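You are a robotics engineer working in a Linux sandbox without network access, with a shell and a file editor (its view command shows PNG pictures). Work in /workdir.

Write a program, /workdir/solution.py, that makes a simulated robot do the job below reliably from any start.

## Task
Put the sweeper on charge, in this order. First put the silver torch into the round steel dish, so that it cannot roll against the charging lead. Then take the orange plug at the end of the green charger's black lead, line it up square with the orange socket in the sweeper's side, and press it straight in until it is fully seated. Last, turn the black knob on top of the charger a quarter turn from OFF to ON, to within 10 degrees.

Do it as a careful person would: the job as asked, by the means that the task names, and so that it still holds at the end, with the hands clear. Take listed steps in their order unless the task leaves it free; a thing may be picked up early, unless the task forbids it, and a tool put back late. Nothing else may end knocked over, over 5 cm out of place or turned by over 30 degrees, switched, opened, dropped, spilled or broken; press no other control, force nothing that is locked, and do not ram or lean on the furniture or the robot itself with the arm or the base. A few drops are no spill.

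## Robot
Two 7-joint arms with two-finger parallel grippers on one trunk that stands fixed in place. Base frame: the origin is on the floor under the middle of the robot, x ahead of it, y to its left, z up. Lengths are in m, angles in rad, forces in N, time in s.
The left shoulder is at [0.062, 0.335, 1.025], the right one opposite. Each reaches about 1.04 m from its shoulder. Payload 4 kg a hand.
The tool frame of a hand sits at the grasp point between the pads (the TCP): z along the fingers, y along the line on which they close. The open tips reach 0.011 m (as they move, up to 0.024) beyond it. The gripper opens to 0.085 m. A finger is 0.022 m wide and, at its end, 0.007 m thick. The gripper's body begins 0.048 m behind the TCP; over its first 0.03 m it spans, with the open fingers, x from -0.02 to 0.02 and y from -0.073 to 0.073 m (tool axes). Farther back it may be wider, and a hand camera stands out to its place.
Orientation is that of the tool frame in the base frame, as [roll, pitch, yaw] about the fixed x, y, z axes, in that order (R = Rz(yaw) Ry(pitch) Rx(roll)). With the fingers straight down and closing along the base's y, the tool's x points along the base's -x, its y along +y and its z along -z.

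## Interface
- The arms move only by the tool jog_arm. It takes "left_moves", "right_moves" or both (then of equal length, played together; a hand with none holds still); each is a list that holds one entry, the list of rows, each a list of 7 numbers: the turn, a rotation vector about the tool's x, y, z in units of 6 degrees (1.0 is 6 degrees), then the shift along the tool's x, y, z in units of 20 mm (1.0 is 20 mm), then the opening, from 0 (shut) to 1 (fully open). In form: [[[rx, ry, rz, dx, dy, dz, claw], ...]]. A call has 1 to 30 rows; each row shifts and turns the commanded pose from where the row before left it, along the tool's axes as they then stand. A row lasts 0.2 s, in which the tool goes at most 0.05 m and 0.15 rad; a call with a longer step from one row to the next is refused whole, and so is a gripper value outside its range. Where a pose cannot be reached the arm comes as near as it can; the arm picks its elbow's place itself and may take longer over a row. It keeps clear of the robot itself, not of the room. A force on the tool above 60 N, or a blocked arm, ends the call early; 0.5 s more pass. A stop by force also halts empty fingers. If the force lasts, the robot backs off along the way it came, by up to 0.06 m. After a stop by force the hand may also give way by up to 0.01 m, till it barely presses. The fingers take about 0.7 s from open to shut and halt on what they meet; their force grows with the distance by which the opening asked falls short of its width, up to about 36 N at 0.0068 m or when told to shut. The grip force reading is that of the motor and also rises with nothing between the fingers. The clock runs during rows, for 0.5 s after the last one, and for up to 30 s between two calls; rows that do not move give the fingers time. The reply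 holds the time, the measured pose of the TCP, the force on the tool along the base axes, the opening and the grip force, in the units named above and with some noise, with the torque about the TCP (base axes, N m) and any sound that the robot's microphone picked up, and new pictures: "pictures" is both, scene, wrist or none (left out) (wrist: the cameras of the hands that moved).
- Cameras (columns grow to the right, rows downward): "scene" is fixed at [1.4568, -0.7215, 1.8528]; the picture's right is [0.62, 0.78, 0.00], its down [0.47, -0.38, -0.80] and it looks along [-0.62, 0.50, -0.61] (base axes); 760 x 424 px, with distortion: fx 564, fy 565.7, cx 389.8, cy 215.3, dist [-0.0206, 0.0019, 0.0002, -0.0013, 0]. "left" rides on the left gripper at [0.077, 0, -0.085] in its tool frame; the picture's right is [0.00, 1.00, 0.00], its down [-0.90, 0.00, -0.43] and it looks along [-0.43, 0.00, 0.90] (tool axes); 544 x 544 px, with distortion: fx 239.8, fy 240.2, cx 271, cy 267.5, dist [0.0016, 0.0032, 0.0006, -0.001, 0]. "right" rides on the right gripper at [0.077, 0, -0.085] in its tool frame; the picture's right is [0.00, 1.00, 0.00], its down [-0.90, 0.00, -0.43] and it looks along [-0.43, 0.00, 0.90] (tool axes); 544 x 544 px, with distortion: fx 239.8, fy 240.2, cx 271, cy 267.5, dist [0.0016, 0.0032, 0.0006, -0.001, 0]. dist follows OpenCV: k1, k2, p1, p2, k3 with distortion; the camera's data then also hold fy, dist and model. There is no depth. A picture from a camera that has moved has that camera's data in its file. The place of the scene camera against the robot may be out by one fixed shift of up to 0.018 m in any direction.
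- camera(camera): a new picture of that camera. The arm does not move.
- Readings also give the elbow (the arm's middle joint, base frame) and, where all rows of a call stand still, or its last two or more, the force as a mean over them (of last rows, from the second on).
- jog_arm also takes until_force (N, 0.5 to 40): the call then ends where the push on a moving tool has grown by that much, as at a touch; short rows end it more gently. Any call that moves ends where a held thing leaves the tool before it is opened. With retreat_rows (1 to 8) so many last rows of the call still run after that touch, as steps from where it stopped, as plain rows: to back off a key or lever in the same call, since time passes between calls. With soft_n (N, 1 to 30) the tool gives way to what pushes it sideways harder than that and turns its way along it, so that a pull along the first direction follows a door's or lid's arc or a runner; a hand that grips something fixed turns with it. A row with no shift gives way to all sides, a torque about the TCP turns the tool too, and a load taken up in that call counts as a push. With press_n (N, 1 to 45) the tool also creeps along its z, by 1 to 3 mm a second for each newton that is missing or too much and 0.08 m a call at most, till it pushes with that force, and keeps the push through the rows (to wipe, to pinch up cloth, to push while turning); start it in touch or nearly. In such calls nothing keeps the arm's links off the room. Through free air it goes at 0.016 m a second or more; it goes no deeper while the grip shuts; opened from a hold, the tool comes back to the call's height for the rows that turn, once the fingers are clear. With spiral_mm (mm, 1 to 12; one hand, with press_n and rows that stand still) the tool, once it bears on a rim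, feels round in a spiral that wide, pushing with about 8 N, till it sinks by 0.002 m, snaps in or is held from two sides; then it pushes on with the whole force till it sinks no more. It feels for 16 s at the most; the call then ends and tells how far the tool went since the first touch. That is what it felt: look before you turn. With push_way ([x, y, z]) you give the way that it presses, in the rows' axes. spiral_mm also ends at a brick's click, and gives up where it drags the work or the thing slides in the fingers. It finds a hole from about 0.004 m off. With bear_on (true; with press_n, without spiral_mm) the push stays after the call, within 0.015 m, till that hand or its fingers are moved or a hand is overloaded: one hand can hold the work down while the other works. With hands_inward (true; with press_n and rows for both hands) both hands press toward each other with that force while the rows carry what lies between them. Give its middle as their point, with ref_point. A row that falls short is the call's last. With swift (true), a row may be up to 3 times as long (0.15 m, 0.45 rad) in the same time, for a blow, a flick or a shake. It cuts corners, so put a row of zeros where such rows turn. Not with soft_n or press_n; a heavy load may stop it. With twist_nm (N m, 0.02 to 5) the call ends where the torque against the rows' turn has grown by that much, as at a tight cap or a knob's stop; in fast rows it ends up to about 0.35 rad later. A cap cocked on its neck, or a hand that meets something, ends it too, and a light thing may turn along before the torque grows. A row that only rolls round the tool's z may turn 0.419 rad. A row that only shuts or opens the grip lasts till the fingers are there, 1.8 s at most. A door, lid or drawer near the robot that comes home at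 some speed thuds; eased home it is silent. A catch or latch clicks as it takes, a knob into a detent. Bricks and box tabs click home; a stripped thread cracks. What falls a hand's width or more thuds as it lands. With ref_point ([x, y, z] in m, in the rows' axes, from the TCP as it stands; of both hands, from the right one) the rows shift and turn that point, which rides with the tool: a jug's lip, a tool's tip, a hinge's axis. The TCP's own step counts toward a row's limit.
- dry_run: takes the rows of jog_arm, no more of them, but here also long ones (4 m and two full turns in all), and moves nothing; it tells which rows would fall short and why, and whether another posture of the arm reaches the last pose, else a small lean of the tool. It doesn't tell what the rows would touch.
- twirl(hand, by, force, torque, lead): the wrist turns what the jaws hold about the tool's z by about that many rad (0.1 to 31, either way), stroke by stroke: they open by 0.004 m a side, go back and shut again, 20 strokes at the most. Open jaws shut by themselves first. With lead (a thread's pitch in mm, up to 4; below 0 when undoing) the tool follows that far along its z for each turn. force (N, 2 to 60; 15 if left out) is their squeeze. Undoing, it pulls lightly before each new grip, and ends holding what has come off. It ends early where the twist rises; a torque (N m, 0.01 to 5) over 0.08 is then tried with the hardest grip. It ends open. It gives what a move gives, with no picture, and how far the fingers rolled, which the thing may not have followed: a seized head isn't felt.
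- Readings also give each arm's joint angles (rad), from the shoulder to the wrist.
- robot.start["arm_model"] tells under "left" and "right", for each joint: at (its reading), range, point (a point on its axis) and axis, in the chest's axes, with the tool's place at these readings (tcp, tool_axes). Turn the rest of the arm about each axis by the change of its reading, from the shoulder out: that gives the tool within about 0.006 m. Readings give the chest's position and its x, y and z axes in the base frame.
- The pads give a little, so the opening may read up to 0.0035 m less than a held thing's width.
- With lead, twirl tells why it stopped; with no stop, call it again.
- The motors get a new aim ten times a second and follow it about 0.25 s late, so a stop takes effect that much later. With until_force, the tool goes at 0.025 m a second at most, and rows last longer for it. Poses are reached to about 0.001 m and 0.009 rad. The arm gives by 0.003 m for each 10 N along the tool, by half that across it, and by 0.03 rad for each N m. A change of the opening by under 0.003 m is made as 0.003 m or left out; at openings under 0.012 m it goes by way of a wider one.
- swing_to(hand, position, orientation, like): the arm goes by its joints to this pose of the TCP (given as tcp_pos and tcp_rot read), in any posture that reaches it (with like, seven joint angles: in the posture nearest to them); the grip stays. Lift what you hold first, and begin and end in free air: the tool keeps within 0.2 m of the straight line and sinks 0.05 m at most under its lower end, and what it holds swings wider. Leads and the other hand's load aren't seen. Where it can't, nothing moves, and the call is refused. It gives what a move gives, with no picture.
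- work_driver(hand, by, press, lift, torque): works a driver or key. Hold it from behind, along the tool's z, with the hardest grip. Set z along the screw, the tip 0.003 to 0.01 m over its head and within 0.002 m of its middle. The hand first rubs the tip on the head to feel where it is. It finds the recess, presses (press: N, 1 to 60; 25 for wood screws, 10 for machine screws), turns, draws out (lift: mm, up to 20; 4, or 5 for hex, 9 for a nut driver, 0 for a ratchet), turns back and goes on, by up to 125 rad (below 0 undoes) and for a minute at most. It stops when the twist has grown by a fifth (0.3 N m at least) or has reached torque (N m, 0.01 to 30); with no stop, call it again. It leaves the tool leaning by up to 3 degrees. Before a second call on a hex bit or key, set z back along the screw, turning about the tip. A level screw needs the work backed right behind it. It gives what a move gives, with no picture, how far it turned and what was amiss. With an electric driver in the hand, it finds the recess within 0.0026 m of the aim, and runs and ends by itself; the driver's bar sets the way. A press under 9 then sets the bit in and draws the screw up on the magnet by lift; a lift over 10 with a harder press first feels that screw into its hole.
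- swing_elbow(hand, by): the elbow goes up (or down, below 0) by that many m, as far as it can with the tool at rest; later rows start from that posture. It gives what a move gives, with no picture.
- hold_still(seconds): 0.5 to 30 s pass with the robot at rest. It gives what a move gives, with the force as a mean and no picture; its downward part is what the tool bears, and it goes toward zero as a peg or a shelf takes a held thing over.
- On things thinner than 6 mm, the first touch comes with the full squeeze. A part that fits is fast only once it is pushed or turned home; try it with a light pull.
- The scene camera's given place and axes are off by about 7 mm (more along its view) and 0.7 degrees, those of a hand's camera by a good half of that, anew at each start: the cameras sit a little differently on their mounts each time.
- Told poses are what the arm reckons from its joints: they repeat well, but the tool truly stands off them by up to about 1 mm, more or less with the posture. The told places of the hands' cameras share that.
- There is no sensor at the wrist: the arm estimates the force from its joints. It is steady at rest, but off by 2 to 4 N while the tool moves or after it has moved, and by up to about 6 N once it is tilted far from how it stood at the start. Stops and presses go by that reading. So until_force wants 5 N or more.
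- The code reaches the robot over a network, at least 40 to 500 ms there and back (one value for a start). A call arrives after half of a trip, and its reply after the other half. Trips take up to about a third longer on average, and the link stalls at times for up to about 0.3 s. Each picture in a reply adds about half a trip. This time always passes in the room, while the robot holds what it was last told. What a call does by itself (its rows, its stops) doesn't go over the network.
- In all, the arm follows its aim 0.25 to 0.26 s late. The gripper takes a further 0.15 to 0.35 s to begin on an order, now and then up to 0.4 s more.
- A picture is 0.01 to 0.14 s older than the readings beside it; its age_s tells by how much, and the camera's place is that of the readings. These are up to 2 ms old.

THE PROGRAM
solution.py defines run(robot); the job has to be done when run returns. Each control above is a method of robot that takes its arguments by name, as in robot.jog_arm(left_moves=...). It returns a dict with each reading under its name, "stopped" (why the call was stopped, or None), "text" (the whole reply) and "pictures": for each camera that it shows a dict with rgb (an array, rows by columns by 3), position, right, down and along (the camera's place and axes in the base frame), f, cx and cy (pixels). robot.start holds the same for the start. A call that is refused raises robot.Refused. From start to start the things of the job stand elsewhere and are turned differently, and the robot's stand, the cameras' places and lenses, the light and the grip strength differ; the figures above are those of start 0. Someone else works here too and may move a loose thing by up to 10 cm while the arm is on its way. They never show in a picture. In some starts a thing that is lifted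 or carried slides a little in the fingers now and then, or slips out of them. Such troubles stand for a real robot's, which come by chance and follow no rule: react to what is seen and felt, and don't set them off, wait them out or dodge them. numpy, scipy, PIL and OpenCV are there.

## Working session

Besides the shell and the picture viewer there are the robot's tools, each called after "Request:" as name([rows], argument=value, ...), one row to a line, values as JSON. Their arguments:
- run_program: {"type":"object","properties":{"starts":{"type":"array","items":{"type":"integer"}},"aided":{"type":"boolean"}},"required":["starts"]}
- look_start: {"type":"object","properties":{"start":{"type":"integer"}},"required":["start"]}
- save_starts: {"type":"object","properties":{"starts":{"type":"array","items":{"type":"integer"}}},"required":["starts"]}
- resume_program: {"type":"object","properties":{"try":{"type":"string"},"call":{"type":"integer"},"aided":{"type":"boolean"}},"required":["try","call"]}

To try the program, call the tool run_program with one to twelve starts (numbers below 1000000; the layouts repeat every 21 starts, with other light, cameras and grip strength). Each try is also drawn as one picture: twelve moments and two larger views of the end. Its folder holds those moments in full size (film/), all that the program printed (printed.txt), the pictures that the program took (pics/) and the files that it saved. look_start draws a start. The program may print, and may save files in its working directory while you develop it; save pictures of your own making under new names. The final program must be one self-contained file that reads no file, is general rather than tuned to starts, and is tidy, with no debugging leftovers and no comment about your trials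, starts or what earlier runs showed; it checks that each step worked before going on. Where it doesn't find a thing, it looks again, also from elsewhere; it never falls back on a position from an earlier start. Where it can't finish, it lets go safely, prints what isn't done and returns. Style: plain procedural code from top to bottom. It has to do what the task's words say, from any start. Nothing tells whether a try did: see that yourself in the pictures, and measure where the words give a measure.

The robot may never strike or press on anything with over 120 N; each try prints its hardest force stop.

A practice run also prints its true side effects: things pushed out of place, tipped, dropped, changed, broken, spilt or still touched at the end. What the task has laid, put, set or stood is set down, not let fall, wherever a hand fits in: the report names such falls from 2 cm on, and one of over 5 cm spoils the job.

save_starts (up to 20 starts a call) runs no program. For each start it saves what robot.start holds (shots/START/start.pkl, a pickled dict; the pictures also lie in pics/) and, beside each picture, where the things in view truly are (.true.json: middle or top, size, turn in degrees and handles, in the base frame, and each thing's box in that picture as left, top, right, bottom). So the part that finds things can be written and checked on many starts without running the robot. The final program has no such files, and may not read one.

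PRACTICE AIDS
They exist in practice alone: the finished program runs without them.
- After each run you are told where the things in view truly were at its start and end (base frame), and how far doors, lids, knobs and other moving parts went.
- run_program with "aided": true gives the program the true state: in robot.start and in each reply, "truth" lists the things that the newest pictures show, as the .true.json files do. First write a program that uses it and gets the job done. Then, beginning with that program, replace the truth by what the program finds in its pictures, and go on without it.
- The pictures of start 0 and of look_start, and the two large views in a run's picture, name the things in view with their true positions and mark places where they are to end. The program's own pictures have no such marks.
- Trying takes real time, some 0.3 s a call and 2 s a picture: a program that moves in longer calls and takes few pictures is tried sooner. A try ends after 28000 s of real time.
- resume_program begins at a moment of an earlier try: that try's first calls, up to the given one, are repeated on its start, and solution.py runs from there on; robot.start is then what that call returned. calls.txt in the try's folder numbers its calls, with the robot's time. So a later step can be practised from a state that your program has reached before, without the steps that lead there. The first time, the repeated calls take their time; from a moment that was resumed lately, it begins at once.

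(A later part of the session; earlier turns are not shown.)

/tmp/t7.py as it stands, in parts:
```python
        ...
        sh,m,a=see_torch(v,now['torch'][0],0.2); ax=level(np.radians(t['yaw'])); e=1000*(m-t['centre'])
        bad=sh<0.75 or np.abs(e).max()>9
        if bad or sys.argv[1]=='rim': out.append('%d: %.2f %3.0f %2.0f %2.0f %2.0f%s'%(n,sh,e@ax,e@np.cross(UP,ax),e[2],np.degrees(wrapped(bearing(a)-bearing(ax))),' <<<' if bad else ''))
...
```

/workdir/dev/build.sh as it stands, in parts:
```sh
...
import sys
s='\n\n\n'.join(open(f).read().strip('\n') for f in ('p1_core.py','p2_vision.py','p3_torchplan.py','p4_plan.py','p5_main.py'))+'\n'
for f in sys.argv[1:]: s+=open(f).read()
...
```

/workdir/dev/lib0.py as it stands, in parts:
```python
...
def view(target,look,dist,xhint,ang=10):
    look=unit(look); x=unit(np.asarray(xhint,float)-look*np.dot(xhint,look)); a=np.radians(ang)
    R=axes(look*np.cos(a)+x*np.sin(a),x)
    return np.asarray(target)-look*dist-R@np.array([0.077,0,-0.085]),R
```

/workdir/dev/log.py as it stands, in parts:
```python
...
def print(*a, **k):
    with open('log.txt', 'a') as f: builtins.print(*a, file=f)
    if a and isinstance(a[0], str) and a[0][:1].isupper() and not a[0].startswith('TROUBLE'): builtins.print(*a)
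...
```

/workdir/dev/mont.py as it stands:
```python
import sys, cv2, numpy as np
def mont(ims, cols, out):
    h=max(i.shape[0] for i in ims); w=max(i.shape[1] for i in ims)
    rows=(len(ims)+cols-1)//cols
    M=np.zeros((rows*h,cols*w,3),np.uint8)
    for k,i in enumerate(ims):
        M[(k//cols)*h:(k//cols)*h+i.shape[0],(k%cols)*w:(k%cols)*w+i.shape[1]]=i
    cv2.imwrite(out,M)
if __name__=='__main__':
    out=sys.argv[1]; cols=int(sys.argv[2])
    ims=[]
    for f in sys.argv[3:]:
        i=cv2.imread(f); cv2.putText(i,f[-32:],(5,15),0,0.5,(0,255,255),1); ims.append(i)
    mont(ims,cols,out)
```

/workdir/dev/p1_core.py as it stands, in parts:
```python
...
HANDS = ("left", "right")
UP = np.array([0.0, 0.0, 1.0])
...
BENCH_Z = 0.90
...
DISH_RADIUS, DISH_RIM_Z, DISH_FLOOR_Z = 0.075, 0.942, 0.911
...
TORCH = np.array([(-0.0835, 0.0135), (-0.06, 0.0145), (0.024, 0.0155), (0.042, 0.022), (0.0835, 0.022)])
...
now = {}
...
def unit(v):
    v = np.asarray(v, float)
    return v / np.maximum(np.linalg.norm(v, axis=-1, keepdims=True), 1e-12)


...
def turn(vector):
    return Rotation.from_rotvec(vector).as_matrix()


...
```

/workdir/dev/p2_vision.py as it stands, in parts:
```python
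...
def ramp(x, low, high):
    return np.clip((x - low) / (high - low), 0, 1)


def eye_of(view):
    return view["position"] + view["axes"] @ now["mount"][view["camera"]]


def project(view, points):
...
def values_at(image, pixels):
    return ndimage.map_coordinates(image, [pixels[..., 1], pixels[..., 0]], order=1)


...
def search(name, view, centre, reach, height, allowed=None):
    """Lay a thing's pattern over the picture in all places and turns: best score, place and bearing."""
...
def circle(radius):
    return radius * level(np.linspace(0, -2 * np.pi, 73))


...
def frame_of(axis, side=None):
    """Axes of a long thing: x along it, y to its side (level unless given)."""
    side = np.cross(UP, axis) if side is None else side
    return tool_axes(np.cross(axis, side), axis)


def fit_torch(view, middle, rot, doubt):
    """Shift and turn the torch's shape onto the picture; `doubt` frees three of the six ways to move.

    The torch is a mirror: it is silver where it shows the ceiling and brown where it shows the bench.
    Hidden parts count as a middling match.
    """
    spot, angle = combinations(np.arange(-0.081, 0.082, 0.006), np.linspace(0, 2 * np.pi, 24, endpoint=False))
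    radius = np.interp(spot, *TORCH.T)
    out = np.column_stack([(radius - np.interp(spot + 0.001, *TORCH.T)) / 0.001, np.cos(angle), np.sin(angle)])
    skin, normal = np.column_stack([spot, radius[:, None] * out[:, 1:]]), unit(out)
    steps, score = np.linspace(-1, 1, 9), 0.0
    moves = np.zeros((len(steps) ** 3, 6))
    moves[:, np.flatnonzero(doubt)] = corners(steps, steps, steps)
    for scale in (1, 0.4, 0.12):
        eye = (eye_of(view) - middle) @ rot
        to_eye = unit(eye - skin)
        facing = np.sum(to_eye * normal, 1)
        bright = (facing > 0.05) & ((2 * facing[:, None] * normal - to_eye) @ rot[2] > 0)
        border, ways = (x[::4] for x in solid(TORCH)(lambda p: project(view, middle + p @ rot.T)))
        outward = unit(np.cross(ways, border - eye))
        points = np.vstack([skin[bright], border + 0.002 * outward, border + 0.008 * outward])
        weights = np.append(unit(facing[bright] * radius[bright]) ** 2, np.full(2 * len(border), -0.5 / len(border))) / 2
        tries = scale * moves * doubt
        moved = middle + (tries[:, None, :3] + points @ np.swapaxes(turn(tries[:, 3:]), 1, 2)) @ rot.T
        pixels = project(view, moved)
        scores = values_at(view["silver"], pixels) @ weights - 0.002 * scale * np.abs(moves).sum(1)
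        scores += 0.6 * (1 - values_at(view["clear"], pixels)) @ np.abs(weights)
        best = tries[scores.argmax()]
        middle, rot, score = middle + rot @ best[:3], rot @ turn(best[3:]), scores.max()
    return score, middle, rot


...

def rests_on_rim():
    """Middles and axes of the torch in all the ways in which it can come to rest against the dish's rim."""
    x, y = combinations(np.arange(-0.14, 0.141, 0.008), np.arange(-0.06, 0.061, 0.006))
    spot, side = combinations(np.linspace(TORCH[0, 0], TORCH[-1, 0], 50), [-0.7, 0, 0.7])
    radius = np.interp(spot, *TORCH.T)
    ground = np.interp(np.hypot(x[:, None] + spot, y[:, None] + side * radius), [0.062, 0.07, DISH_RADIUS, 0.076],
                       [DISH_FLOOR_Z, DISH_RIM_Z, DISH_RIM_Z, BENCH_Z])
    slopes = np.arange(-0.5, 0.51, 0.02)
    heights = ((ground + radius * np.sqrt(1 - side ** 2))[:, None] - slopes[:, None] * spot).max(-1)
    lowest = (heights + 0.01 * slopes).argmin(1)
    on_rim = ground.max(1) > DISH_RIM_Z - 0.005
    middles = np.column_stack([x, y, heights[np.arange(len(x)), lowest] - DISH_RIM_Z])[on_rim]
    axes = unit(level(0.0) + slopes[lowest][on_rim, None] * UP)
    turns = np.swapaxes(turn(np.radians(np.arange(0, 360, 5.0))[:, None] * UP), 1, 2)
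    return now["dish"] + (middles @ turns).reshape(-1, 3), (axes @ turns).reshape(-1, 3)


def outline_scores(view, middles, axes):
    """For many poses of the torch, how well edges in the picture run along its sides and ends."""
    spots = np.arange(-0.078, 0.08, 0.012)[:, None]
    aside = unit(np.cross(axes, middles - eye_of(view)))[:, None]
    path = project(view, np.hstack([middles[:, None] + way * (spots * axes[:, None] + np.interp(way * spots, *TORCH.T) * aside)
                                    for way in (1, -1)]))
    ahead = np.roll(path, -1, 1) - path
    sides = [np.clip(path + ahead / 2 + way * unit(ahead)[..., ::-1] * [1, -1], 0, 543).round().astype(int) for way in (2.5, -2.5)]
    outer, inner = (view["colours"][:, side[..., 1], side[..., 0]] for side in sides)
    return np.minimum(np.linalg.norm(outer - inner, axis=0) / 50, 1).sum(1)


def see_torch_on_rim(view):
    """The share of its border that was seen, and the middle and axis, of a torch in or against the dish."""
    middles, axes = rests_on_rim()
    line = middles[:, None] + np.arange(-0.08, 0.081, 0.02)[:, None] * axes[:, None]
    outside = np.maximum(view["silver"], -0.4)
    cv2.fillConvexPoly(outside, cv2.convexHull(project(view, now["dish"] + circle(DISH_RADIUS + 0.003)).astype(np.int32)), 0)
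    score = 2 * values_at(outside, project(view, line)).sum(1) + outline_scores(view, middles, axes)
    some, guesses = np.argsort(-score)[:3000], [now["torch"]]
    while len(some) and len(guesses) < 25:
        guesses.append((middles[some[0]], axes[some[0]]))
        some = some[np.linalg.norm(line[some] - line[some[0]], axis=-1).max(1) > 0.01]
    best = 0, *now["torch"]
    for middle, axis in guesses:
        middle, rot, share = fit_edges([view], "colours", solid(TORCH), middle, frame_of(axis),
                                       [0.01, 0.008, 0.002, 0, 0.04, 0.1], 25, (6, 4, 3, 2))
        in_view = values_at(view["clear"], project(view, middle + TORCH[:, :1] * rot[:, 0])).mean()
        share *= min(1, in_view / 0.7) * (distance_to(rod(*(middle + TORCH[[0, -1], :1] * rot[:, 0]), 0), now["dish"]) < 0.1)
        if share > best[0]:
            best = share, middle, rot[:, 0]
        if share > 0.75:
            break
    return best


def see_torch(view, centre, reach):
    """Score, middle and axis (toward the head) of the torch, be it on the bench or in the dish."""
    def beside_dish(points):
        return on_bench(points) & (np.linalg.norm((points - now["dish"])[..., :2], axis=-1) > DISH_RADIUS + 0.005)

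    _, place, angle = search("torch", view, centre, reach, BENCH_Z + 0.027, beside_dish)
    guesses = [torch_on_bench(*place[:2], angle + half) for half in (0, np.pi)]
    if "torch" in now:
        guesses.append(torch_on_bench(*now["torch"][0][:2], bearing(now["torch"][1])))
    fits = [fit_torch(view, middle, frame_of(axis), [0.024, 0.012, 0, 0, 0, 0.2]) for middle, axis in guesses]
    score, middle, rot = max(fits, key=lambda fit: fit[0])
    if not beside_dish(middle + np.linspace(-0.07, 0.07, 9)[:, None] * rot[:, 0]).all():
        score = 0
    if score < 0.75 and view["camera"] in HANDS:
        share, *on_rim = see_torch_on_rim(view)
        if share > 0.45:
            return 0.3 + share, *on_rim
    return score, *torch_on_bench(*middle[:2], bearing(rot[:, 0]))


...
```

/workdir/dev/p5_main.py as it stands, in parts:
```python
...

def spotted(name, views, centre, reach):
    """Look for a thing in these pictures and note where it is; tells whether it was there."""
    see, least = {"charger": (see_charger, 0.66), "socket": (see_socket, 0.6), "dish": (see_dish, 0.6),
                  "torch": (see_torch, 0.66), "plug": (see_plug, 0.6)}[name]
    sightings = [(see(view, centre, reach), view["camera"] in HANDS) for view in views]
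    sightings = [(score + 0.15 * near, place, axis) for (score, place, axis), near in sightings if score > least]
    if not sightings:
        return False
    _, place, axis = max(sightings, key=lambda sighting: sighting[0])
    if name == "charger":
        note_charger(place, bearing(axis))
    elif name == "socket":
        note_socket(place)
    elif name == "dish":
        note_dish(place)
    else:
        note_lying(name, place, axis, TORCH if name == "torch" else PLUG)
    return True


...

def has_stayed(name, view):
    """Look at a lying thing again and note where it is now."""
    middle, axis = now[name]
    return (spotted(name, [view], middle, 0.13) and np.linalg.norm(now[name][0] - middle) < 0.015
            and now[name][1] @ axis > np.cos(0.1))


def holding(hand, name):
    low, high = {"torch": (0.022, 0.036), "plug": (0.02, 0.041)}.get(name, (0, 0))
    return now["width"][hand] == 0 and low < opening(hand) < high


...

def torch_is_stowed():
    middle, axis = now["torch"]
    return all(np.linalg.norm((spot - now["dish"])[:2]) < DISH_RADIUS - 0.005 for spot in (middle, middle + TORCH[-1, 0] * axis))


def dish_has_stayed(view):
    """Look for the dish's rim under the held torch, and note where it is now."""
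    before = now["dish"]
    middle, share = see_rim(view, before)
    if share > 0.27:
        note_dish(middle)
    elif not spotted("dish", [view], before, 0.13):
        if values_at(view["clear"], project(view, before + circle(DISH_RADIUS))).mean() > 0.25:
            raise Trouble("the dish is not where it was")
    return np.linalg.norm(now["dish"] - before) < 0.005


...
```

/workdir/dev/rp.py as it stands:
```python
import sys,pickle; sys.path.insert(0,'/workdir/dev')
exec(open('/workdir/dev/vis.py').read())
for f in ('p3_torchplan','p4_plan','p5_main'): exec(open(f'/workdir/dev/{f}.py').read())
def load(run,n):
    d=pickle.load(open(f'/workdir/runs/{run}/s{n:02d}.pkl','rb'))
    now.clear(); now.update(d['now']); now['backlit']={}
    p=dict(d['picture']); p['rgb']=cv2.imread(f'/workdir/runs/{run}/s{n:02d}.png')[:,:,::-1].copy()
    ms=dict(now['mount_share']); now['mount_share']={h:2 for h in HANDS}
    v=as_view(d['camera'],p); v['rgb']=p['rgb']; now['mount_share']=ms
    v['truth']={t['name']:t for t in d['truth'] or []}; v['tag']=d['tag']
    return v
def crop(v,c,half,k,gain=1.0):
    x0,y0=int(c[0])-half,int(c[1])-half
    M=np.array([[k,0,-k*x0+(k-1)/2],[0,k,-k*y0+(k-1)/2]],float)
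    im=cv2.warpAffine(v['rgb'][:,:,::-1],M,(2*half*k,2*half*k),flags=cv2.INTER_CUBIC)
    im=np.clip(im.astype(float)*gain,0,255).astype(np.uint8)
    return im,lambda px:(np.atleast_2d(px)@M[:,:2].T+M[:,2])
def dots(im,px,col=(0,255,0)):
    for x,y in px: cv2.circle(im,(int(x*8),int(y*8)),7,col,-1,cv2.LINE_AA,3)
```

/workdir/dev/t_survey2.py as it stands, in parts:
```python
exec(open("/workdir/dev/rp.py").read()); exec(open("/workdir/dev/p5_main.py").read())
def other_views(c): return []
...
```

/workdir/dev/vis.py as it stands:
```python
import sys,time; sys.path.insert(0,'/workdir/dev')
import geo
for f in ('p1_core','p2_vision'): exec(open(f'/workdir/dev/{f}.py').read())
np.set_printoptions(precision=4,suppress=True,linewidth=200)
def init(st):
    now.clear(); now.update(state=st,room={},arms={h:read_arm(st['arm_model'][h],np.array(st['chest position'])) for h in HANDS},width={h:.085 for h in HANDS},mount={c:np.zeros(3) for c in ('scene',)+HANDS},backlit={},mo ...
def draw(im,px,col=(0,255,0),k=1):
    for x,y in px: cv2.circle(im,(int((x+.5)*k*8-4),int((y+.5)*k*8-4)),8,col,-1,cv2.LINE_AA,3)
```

```bash
cd /workdir/dev; python3 - <<'E'
s=open('p2_vision.py').read()
old=s[s.index('def outline_scores('):s.index('    while len(some) and len(guesses) < 25:')]
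new='''def colour_step(view, pixels, way):
    """How much the colour changes from one side of each pixel to the other."""
    limit = np.array(view["light"].shape[::-1]) - 1
    one, other = (np.clip(pixels + k * way, 0, limit).round().astype(int) for k in (2.5, -2.5))
    return np.linalg.norm(view["colours"][:, one[..., 1], one[..., 0]] - view["colours"][:, other[..., 1], other[..., 0]], axis=0)


def outline_scores(view, middles, axes):
    """For many poses of the torch, how well edges in the picture run along its sides and ends."""
    spots = np.arange(-0.078, 0.08, 0.012)[:, None]
    aside = unit(np.cross(axes, middles - eye_of(view)))[:, None]
    sides = [middles[:, None] + way * (spots * axes[:, None] + np.interp(way * spots, *TORCH.T) * aside) for way in (1, -1)]
    path = project(view, np.hstack(sides))
    ahead = np.roll(path, -1, 1) - path
    across, along = (colour_step(view, path + ahead / 2, way) for way in (unit(ahead)[..., ::-1] * [1, -1], unit(ahead)))
    return ramp(across - 1.5 * along, 0, 30).sum(1)


def see_torch_on_rim(view):
    """The share of its border that was seen, and the middle and axis, of a torch in or against the dish."""
    middles, axes = rests_on_rim()
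    line = middles[:, None] + np.arange(-0.08, 0.081, 0.01)[:, None] * axes[:, None]
    outside = np.maximum(view["silver"], -0.4)
    cv2.fillConvexPoly(outside, cv2.convexHull(project(view, now["dish"] + circle(DISH_RADIUS + 0.003)).astype(np.int32)), 0)
    score = values_at(outside, project(view, line)).sum(1) + outline_scores(view, middles, axes)
    some, guesses = np.argsort(-score)[:3000], [now["torch"]]
'''
s=s.replace(old,new).replace('''        guesses.append((middles[some[0]], axes[some[0]]))
        some = some[np.linalg.norm(line[some] - line[some[0]], axis=-1).max(1) > 0.01]
    best = 0, *now["torch"]
''','''        guesses.append((middles[some[0]], axes[some[0]]))
        some = some[np.linalg.norm(line[some] - line[some[0]], axis=-1).max(1) > 0.01]
    best = 0, *guesses[0]
''').replace('''    some, guesses = np.argsort(-score)[:3000], [now["torch"]]
''','''    some, guesses = np.argsort(-score)[:3000], [now["torch"]] if "torch" in now else []
''')
open('p2_vision.py','w').write(s)
s=open('p5_main.py').read()
old=s[s.index('def torch_is_stowed():'):s.index('def dish_has_stayed(')]
new='''def torch_is_stowed():
    """Its middle has to be well inside the rim, and an end has to be down on the dish's floor."""
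    middle, axis = now["torch"]
    return np.linalg.norm((middle - now["dish"])[:2]) < 0.6 * DISH_RADIUS and abs(axis[2]) > 0.09


'''
s=s.replace(old,new)
open('p5_main.py','w').write(s)
E
sed -i "s/bad=sh<0.75 or np.abs(e).max()>9/bad=sh<0.75 or np.abs(e).max()>9 or (sys.argv[1]=='rim' and abs(a[2])<0.12)/" /tmp/t7.py
python3 /tmp/t7.py rim 018 015 016 017 | grep -E "<<<|: 0\.[78]"; echo; python3 /tmp/t7.py bench 018 016 017
```

```text
018_start10 14: 0.82   6 -2  1  3 1.5s
018_start17 4: 1.09   1 -3 -3  2 | 6: 1.09   1 -3 -4  2 | 7: 0.84   2 -3 -5  2 | 8: 0.95  -0 -4 -3  0 | 9: 0.87   1 32 -4 25 <<< 1.3s
018_start2 11: 0.97   3 -1 -3 -1 <<< 1.3s
015_start12 25: 0.92  -8  0 -2  1 | 27: 0.93   2  3  1  2 <<< 1.4s
016_start16 8: 0.82   7  4  0 -2 <<< 1.3s
016_start18 7: 0.89  -6 -0 -4  1 1.2s

018_start10 3: 0.72   3 -2 -3 -3 <<< | 8: 0.74  -4 -4  0  4 <<< | 9: 0.67   2 -3  0  5 <<< 0.4s
016_start14 3: 0.75   0 -3 -3 -1 <<< | 7: 0.73  -3 -3 -3 -0 <<< | 9: 0.73  -4 -3 -3 -1 <<< | 12: 0.73  -3 -3 -3 -1 <<< | 14: 0.71  -0 -3 -3 -1 <<< | 16: 0.75   0 -3 -3 -1 <<< | 21: 0.73  -3 -3 -3 -1 <<< | 23: 0.74  -0 -3 -3 -1 <<< | 25: 0.74  -0 -3 -3 -1 <<< | 27: 0.74  -2 -4 -3 -1 <<< | 30: 0.73  -2 -3 -3 -1 <<< 1.5s
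017_start14 3: 0.75   0 -3 -3 -1 <<< 1.4s
017_start28 4: 0.73  -3 -1 -2  2 <<< 0.3s
```

```bash
cd /workdir/dev; python3 - <<'E'
s=open('p2_vision.py').read()
s=s.replace('''def rests_on_rim():
''','''def without_dish(view):
    """The picture with the dish blanked out, since it is of the torch's colour."""
    shown = np.ones_like(view["clear"])
    cv2.fillConvexPoly(shown, cv2.convexHull(project(view, now["dish"] + circle(DISH_RADIUS + 0.003)).astype(np.int32)), 0)
    return dict(view, clear=view["clear"] * shown, silver=view["silver"] * shown)


def rests_on_rim():
''')
s=s.replace('''    outside = np.maximum(view["silver"], -0.4)
    cv2.fillConvexPoly(outside, cv2.convexHull(project(view, now["dish"] + circle(DISH_RADIUS + 0.003)).astype(np.int32)), 0)
    score = values_at(outside, project(view, line)).sum(1) + outline_scores(view, middles, axes)
''','''    shine = np.maximum(without_dish(view)["silver"], -0.4)
    score = values_at(shine, project(view, line)).sum(1) + outline_scores(view, middles, axes)
''')
s=s.replace('''    _, place, angle = search("torch", view, centre, reach, BENCH_Z + 0.027, beside_dish)
''','''    bench = without_dish(view)
    _, place, angle = search("torch", bench, centre, reach, BENCH_Z + 0.027, beside_dish)
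''').replace('''fits = [fit_torch(view, middle, frame_of(axis), [0.024''','''fits = [fit_torch(bench, middle, frame_of(axis), [0.024''')
open('p2_vision.py','w').write(s)
s=open('p5_main.py').read()
old=s[s.index('def torch_is_stowed():'):s.index('def dish_has_stayed(')]
new='''def torch_is_stowed():
    """Its head has to be inside the rim, and its middle well so."""
    middle, axis = now["torch"]
    head, middle = (np.linalg.norm((spot - now["dish"])[:2]) for spot in (middle + TORCH[-1, 0] * axis, middle))
    return head < DISH_RADIUS - 0.002 and middle < 0.6 * DISH_RADIUS


'''
s=s.replace(old,new)
open('p5_main.py','w').write(s)
E
sed -i "s/ or (sys.argv\[1\]=='rim' and abs(a\[2\])<0.12)//" /tmp/t7.py
python3 /tmp/t7.py rim 018 015 016 017 | grep -E "<<<|: 0\.[78]"; echo; python3 /tmp/t7.py bench 018 015 017; python3 t_survey2.py 2>&1 | tail -8 | cut -c1-200
```

```text
018_start10 14: 0.82   6 -2  1  3 1.6s
018_start17 4: 1.09   1 -3 -3  2 | 6: 1.09   1 -3 -4  2 | 7: 0.84   2 -3 -5  2 | 8: 0.95  -0 -4 -3  0 | 9: 0.87   1 32 -4 25 <<< 1.3s
016_start16 8: 0.82   7  4  0 -2 1.5s
016_start18 7: 0.89  -6 -0 -4  1 1.4s

018_start10 3: 0.72   3 -2 -3 -3 <<< | 8: 0.74  -4 -4  0  4 <<< | 9: 0.67   2 -3  0  5 <<< 0.3s
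017_start14 3: 0.75   0 -3 -3 -1 <<< 1.4s
017_start28 4: 0.73  -3 -1 -2  2 <<< 0.3s
32 | char   6 ok 0.94 bad  0.00 | sock   9 ok 0.92 bad  0.00 | dish   3 ok 1.13 bad  0.00 | torc   3 ok 0.92 bad  0.56 | plug  29 ok 0.97 bad -0.10 yaw 2 
33 | char   2 ok 0.96 bad  0.00 | sock   3 ok 0.90 bad -0.30 | dish   1 ok 1.12 bad -0.11 | torc  18 ok 0.95 bad  0.76 | plug   4 ok 0.91 bad -0.10 yaw 1 
34 | char   1 ok 0.91 bad  0.00 | sock   7 ok 0.88 bad  0.00 | dish  15 ok 1.03 bad -0.05 | torc  16 ok 0.88 bad  0.51 | plug   2 ok 0.87 bad -0.10 yaw 0 
35 | char   6 ok 0.92 bad  0.00 | sock   7 ok 0.90 bad  0.00 | dish   8 ok 1.08 bad  0.00 | torc 188 ok 0.82 bad  0.96 | plug   4 ok 0.94 bad -0.10 yaw -73 
36 | char   0 ok 0.96 bad  0.00 | sock   5 ok 0.88 bad -0.30 | dish  12 ok 1.02 bad -0.12 | torc  16 ok 0.91 bad  0.00 | plug  12 ok 0.99 bad -0.10 yaw 1 
37 | char   2 ok 0.94 bad  0.00 | sock   6 ok 0.92 bad  0.00 | dish   5 ok 1.14 bad  0.00 | torc 296 ok 0.91 bad  0.89 | plug   0 ok 0.93 bad  0.00 yaw 63 
38 | char   4 ok 0.95 bad  0.00 | sock   7 ok 0.92 bad  0.00 | dish   8 ok 1.11 bad  0.00 | torc   3 ok 0.96 bad  0.52 | plug   4 ok 0.87 bad -0.10 yaw 1 
39 | char   6 ok 0.92 bad  0.22 | sock   4 ok 0.95 bad -0.30 | dish   8 ok 1.09 bad -0.00 | torc   7 ok 0.88 bad  0.69 | plug   4 ok 0.90 bad -0.30 yaw 1 
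```

```bash
cd /workdir/dev; python3 - <<'E'
s=open('p2_vision.py').read()
s=s.replace('''    if score < 0.75 and view["camera"] in HANDS:
''','''    if score < 0.75 and np.linalg.norm(eye_of(view) - now["dish"]) < 0.45:
''').replace('''guesses = np.argsort(-score)[:3000], [now["torch"]] if "torch" in now else []''','''guesses = np.argsort(-score)[:3000], [now["torch"]] if "torch" in now else []''')
open('p2_vision.py','w').write(s)
s=open('p5_main.py').read()
s=s.replace('def spotted(name, views, centre, reach):','def spotted(name, views, centre, reach, slack=0.0):').replace('in sightings if score > least]','in sightings if score > least - slack]')
old=s[s.index('def has_stayed('):s.index('def holding(')]
new='''def has_stayed(name, view):
    """Look at a lying thing from close by, where the hand may hide part of it."""
    middle, axis = now[name]
    if spotted(name, [view], middle, 0.05, slack=0.15):
        if np.linalg.norm(now[name][0] - middle) < 0.015 and now[name][1] @ axis > np.cos(0.12):
            return True
    now[name] = middle, axis
    return False


'''
s=s.replace(old,new)
open('p5_main.py','w').write(s)
E
python3 t_survey2.py 2>&1 | awk -F'|' '{print $1,$5}' | sort -k7 -n -r | head -5
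cat > /tmp/t12.py <<'E'
exec(open('/workdir/dev/rp.py').read())
import glob
o=[]
for run in sorted(glob.glob('/workdir/runs/01[578]_*')):
    run=run.split('/')[-1]
    for f in sorted(glob.glob(f'/workdir/runs/{run}/s*.pkl'))[:9]:
        n=int(f[-6:-4]); d=pickle.load(open(f,'rb'))
        t={t['name']:t for t in d['truth']}.get('torch')
        if d['tag'] not in ('look_at','take') or not t or t['centre'][2]>0.926: continue
        v=load(run,n)
        if np.linalg.norm(eye_of(v) - now["dish"]) > 0.45: continue
        del now['torch']
        s,m,a=see_torch_on_rim(v); o.append((round(float(s),2),run,n,d['tag'],round(float(np.linalg.norm(m-t['centre'])),3)))
print(len(o)); print(*sorted(o)[::-1][:16],sep='\n')
E
python3 /tmp/t12.py
```

```text
12   torc 256 ok 0.75 bad  0.71 
10   torc   4 ok 0.97 bad  0.70 
39   torc   7 ok 0.88 bad  0.69 
31   torc   9 ok 0.94 bad  0.67 
21   torc  12 ok 0.96 bad  0.64 
130
(0.54, '018_start8', 2, 'take', 0.219)
(0.5, '017_start26', 1, 'look_at', 0.037)
(0.48, '018_start8', 1, 'look_at', 0.221)
(0.48, '015_start12', 1, 'look_at', 0.212)
(0.47, '018_start8', 8, 'look_at', 0.22)
(0.46, '018_start17', 1, 'look_at', 0.192)
(0.46, '017_start24', 1, 'look_at', 0.231)
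(0.46, '015_start8', 1, 'look_at', 0.221)
(0.45, '017_start27', 1, 'look_at', 0.272)
(0.45, '017_start18', 1, 'look_at', 0.057)
(0.44, '017_start23', 1, 'look_at', 0.116)
(0.44, '017_start14', 1, 'look_at', 0.236)
(0.43, '017_start26', 5, 'look_at', 0.237)
(0.42, '018_start13', 4, 'look_at', 0.172)
(0.41, '018_start2', 1, 'look_at', 0.114)
(0.41, '017_start39', 1, 'look_at', 0.056)
```

```bash
cd /workdir/dev; python3 - <<'E'
s=open('p2_vision.py').read()
old=s[s.index('        in_view = values_at(view["clear"], project(view, middle + TORCH'):s.index('        if share > best[0]:')]
new='''        spine = middle + spots * rot[:, 0]
        on_wood = np.maximum(-values_at(shine, project(view, spine + 0.005 * UP)), 0).sum()
        share = share * min(1, values_at(view["clear"], project(view, spine)).mean() / 0.7) - 0.15 * on_wood
        if np.linalg.norm((spine - now["dish"])[:, :2], axis=1).min() > DISH_RADIUS + 0.01:
            continue
'''
s=s.replace(old,new).replace('''    line = middles[:, None] + np.arange(-0.08, 0.081, 0.01)[:, None] * axes[:, None]
    shine =''','''    spots = np.arange(-0.075, 0.08, 0.01)[:, None]
    line = middles[:, None] + spots * axes[:, None]
    shine =''')
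s=s.replace('''        scores += 0.6 * (1 - values_at(view["clear"], pixels)) @ np.abs(weights)
        best = tries[scores.argmax()]
        middle, rot, score = middle + rot @ best[:3], rot @ turn(best[3:]), scores.max()
''','''        hidden = (1 - values_at(view["clear"], pixels)) @ np.abs(weights)
        best = np.argmax(scores + 0.6 * hidden)
        middle, rot, score = middle + rot @ tries[best, :3], rot @ turn(tries[best, 3:]), (scores + 0.35 * hidden)[best]
''')
open('p2_vision.py','w').write(s)
E
python3 t_survey2.py 2>&1 | awk -F'|' '{print $1,$5}' | sort -k7 -n -r | head -4; python3 /tmp/t12.py | head -8; python3 /tmp/t7.py rim 018 015 016 017 | grep -E "<<<|: 0\.[78]"; echo; python3 /tmp/t7.py bench 018 015 017
```

```text
12   torc   5 ok 0.75 bad  0.61 
15   torc  13 ok 0.94 bad  0.59 
35   torc   7 ok 0.82 bad  0.58 
 4   torc   2 ok 0.84 bad  0.58 
130
(0.47, '017_start27', 1, 'look_at', 0.276)
(0.44, '017_start26', 1, 'look_at', 0.037)
(0.4, '015_start9', 6, 'take', 0.211)
(0.36, '017_start25', 5, 'look_at', 0.266)
(0.35, '018_start8', 2, 'take', 0.219)
(0.34, '015_start8', 3, 'take', 0.18)
(0.33, '018_start20', 5, 'look_at', 0.233)
018_start10 14: 0.82   6 -2  1  3 1.4s
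018_start15 4: 1.11  -1 -1 -3  0 | 6: 0.96   3 -2 -5  1 | 7: 0.99   1 -2 -4  1 | 8: 1.09   0  1 -4 -1 | 9: 0.00   3 -32 -38 148 <<< 0.3s
018_start17 4: 1.09   1 -3 -3  2 | 6: 1.09   1 -3 -4  2 | 7: 0.84   2 -3 -5  2 | 8: 0.95  -0 -4 -3  0 | 9: 1.00  14  9 -7 -6 <<< 1.2s
016_start16 8: 0.82   7  4  0 -2 1.3s
016_start18 7: 0.89  -6 -0 -4  1 1.2s

018_start10 3: 0.58   4 -9 -3 171 <<< | 8: 0.74  -4 -4  0  4 <<< | 9: 0.58   2 -3  0  5 <<< 0.3s
018_start15 1: 0.73   0 -6 -3  2 <<< 0.3s
018_start20 3: 0.69  -3 -4 -3  2 <<< 0.3s
018_start6 6: 0.66   2 -3 -2  4 <<< 1.5s
018_start8 3: 0.74   2 -4 -3  0 <<< | 10: 0.72   2  3  1 -2 <<< 1.7s
015_start8 3: 0.75   1 -4 -3  0 <<< 1.3s
017_start14 3: 0.69   0 -3 -3 -1 <<< 1.3s
017_start28 4: 0.67  -3 -1 -2  2 <<< 0.3s
```

```bash
cd /workdir/dev; python3 - <<'E'
s=open('p2_vision.py').read()
s=s.replace('''        hidden = (1 - values_at(view["clear"], pixels)) @ np.abs(weights)
        best = np.argmax(scores + 0.6 * hidden)
        middle, rot, score = middle + rot @ tries[best, :3], rot @ turn(tries[best, 3:]), (scores + 0.35 * hidden)[best]
    return score, middle, rot
''','''        hidden = (1 - values_at(view["clear"], pixels)) @ np.abs(weights)
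        best = np.argmax(scores + 0.6 * hidden)
        middle, rot = middle + rot @ tries[best, :3], rot @ turn(tries[best, 3:])
    return scores[best] + 0.6 * hidden[best], hidden[best], middle, rot
''').replace("steps, score = np.linspace(-1, 1, 9), 0.0","steps = np.linspace(-1, 1, 9)")
s=s.replace('''    score, middle, rot = max(fits, key=lambda fit: fit[0])
    if not beside_dish(''','''    score, hidden, middle, rot = max(fits, key=lambda fit: fit[0])
    score -= 0.25 * hidden
    if not beside_dish(''')
open('p2_vision.py','w').write(s)
E
python3 /tmp/t7.py bench 018; cd ..; python3 dev/mont.py dev/m2.png 3 runs/018_start10/s0[389].png runs/018_start6/s06.png runs/017_start28/s04.png runs/017_start27/s01.png
```

```text
018_start10 3: 0.58   3 -2 -3 -3 <<< | 8: 0.74  -4 -4  0  4 <<< | 9: 0.58   2 -3  0  5 <<< 0.3s
018_start15 1: 0.73   0 -6 -3  2 <<< 0.3s
018_start20 3: 0.69  -3 -4 -3  2 <<< 0.3s
018_start6 6: 0.66   2 -3 -2  4 <<< 1.5s
018_start8 3: 0.74   2 -4 -3  0 <<< | 10: 0.72   2  3  1 -2 <<< 1.6s
```

View /workdir/dev/m2.png

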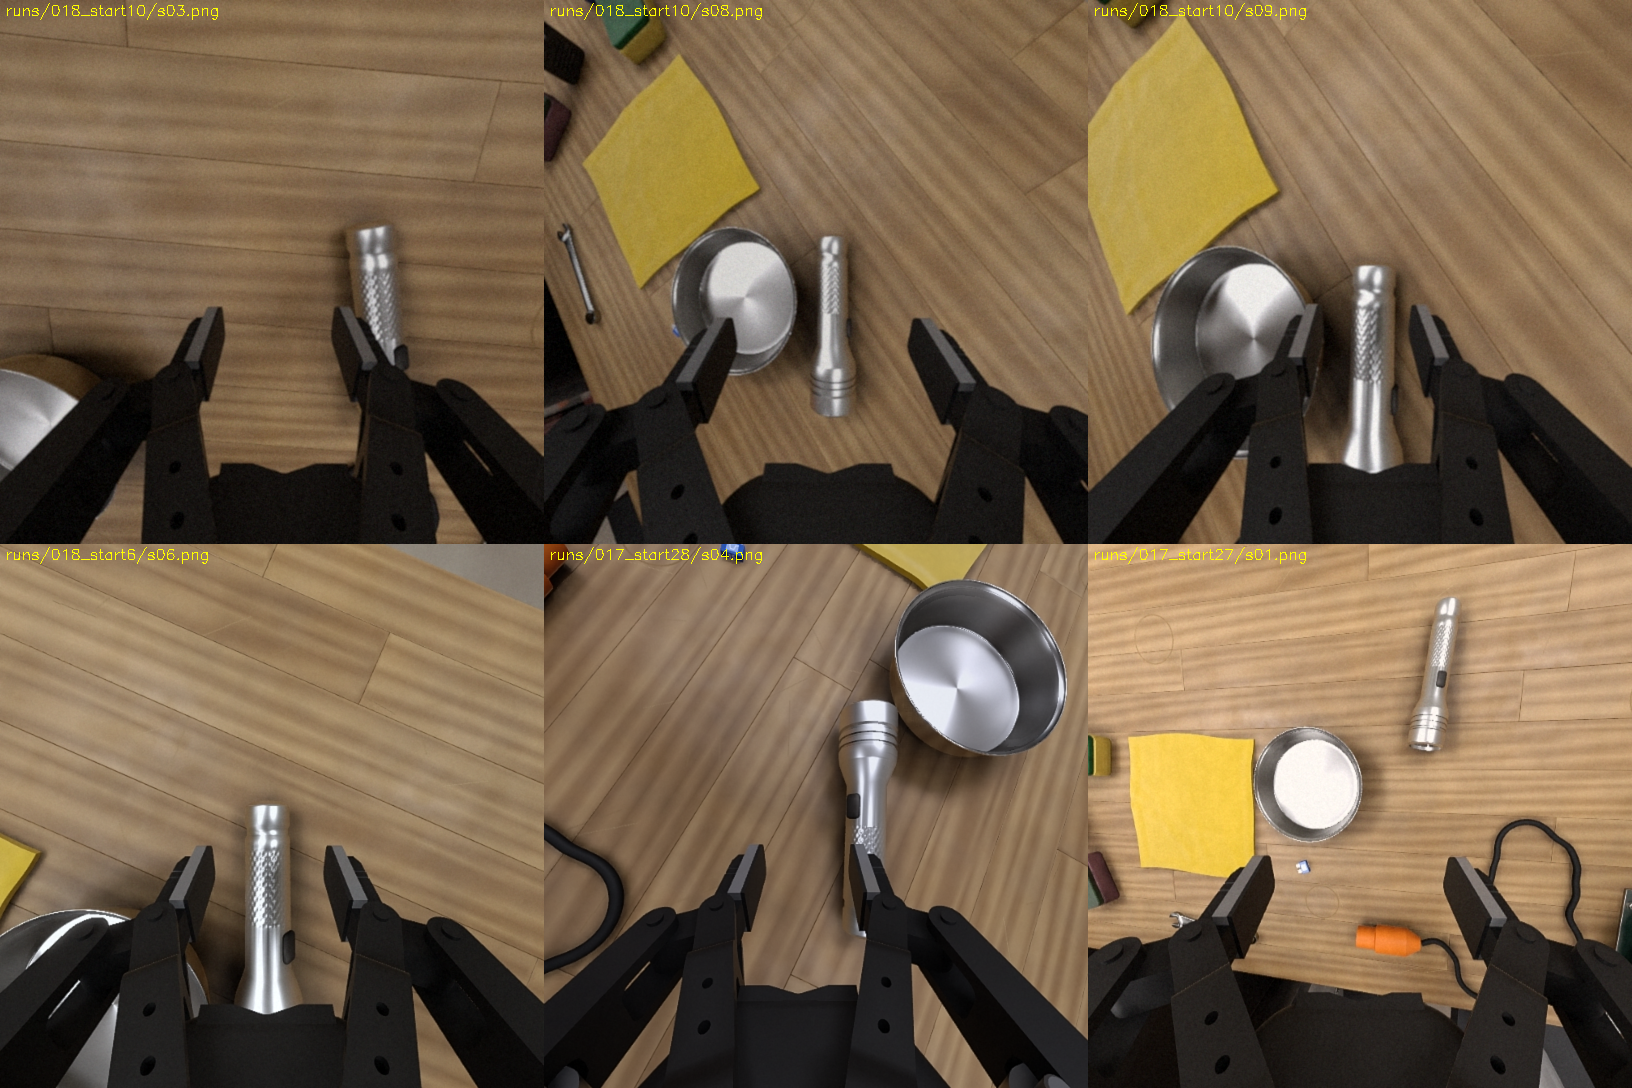

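```bash
cd /workdir/dev && cat build.sh && wc -l p*.py log.py drop.py && cat drop.py && cat sum.sh
```

```text
#!/bin/bash
cd /workdir/dev
python3 - "$@" <<'PY'
import sys
s='\n\n\n'.join(open(f).read().strip('\n') for f in ('p1_core.py','p2_vision.py','p3_torchplan.py','p4_plan.py','p5_main.py'))+'\n'
for f in sys.argv[1:]: s+=open(f).read()
open('../solution.py','w').write(s)
PY
python3 -m py_compile ../solution.py && rm -rf ../__pycache__; wc -l ../solution.py
  480 p1_core.py
  510 p2_vision.py
  171 p3_torchplan.py
   73 p4_plan.py
  389 p5_main.py
   85 log.py
   19 drop.py
 1727 total

_carry0 = carry
DROP = {'n': 0}
def carry(hand, name, goal, step=0.015):
    if name == 'torch' and len(now['trail']) == 2 and goal[0][2] > 0.972 and np.linalg.norm((goal[0] - now['dish'])[:2]) < 0.11 and DROP['n'] < 1:
        DROP['n'] += 1
        r = np.random.default_rng(int(abs(now['state']['time']) * 1000) % 100000 + SEED)
        p, R = pose(hand); d = np.linalg.norm(goal[0] - p); s = max(0.1, 1 - r.uniform(0.03, 0.11) / d)
        glide(hand, [(p + s * (goal[0] - p), turn(s * turn_between(R, goal[1])) @ R)], step)
        set_fingers(hand, 0.045); rest(hand, 4)
        print(_t(), 'DROPPED at share %.2f' % s)
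        raise Trouble('the torch slipped out of the fingers')
    return _carry0(hand, name, goal, step)
def plug_in(): raise Trouble('END')
SEED = 0
_run2 = run
def run(robot):
    DROP['n'] = 0
    _run2(robot)
#!/bin/bash
for d in /workdir/runs/$1_*; do echo "== $d"; grep -E "enter_socket|plan|TROUBLE|Trying|Not done|Looking|stays|Traceback|Error|left the tool|rim |DONE stow|seated|swing" $d/log.txt | sed -E "s/'q': \[[^]]*\], //; s/stopped in row/row/" | cut -c1-190; done
```

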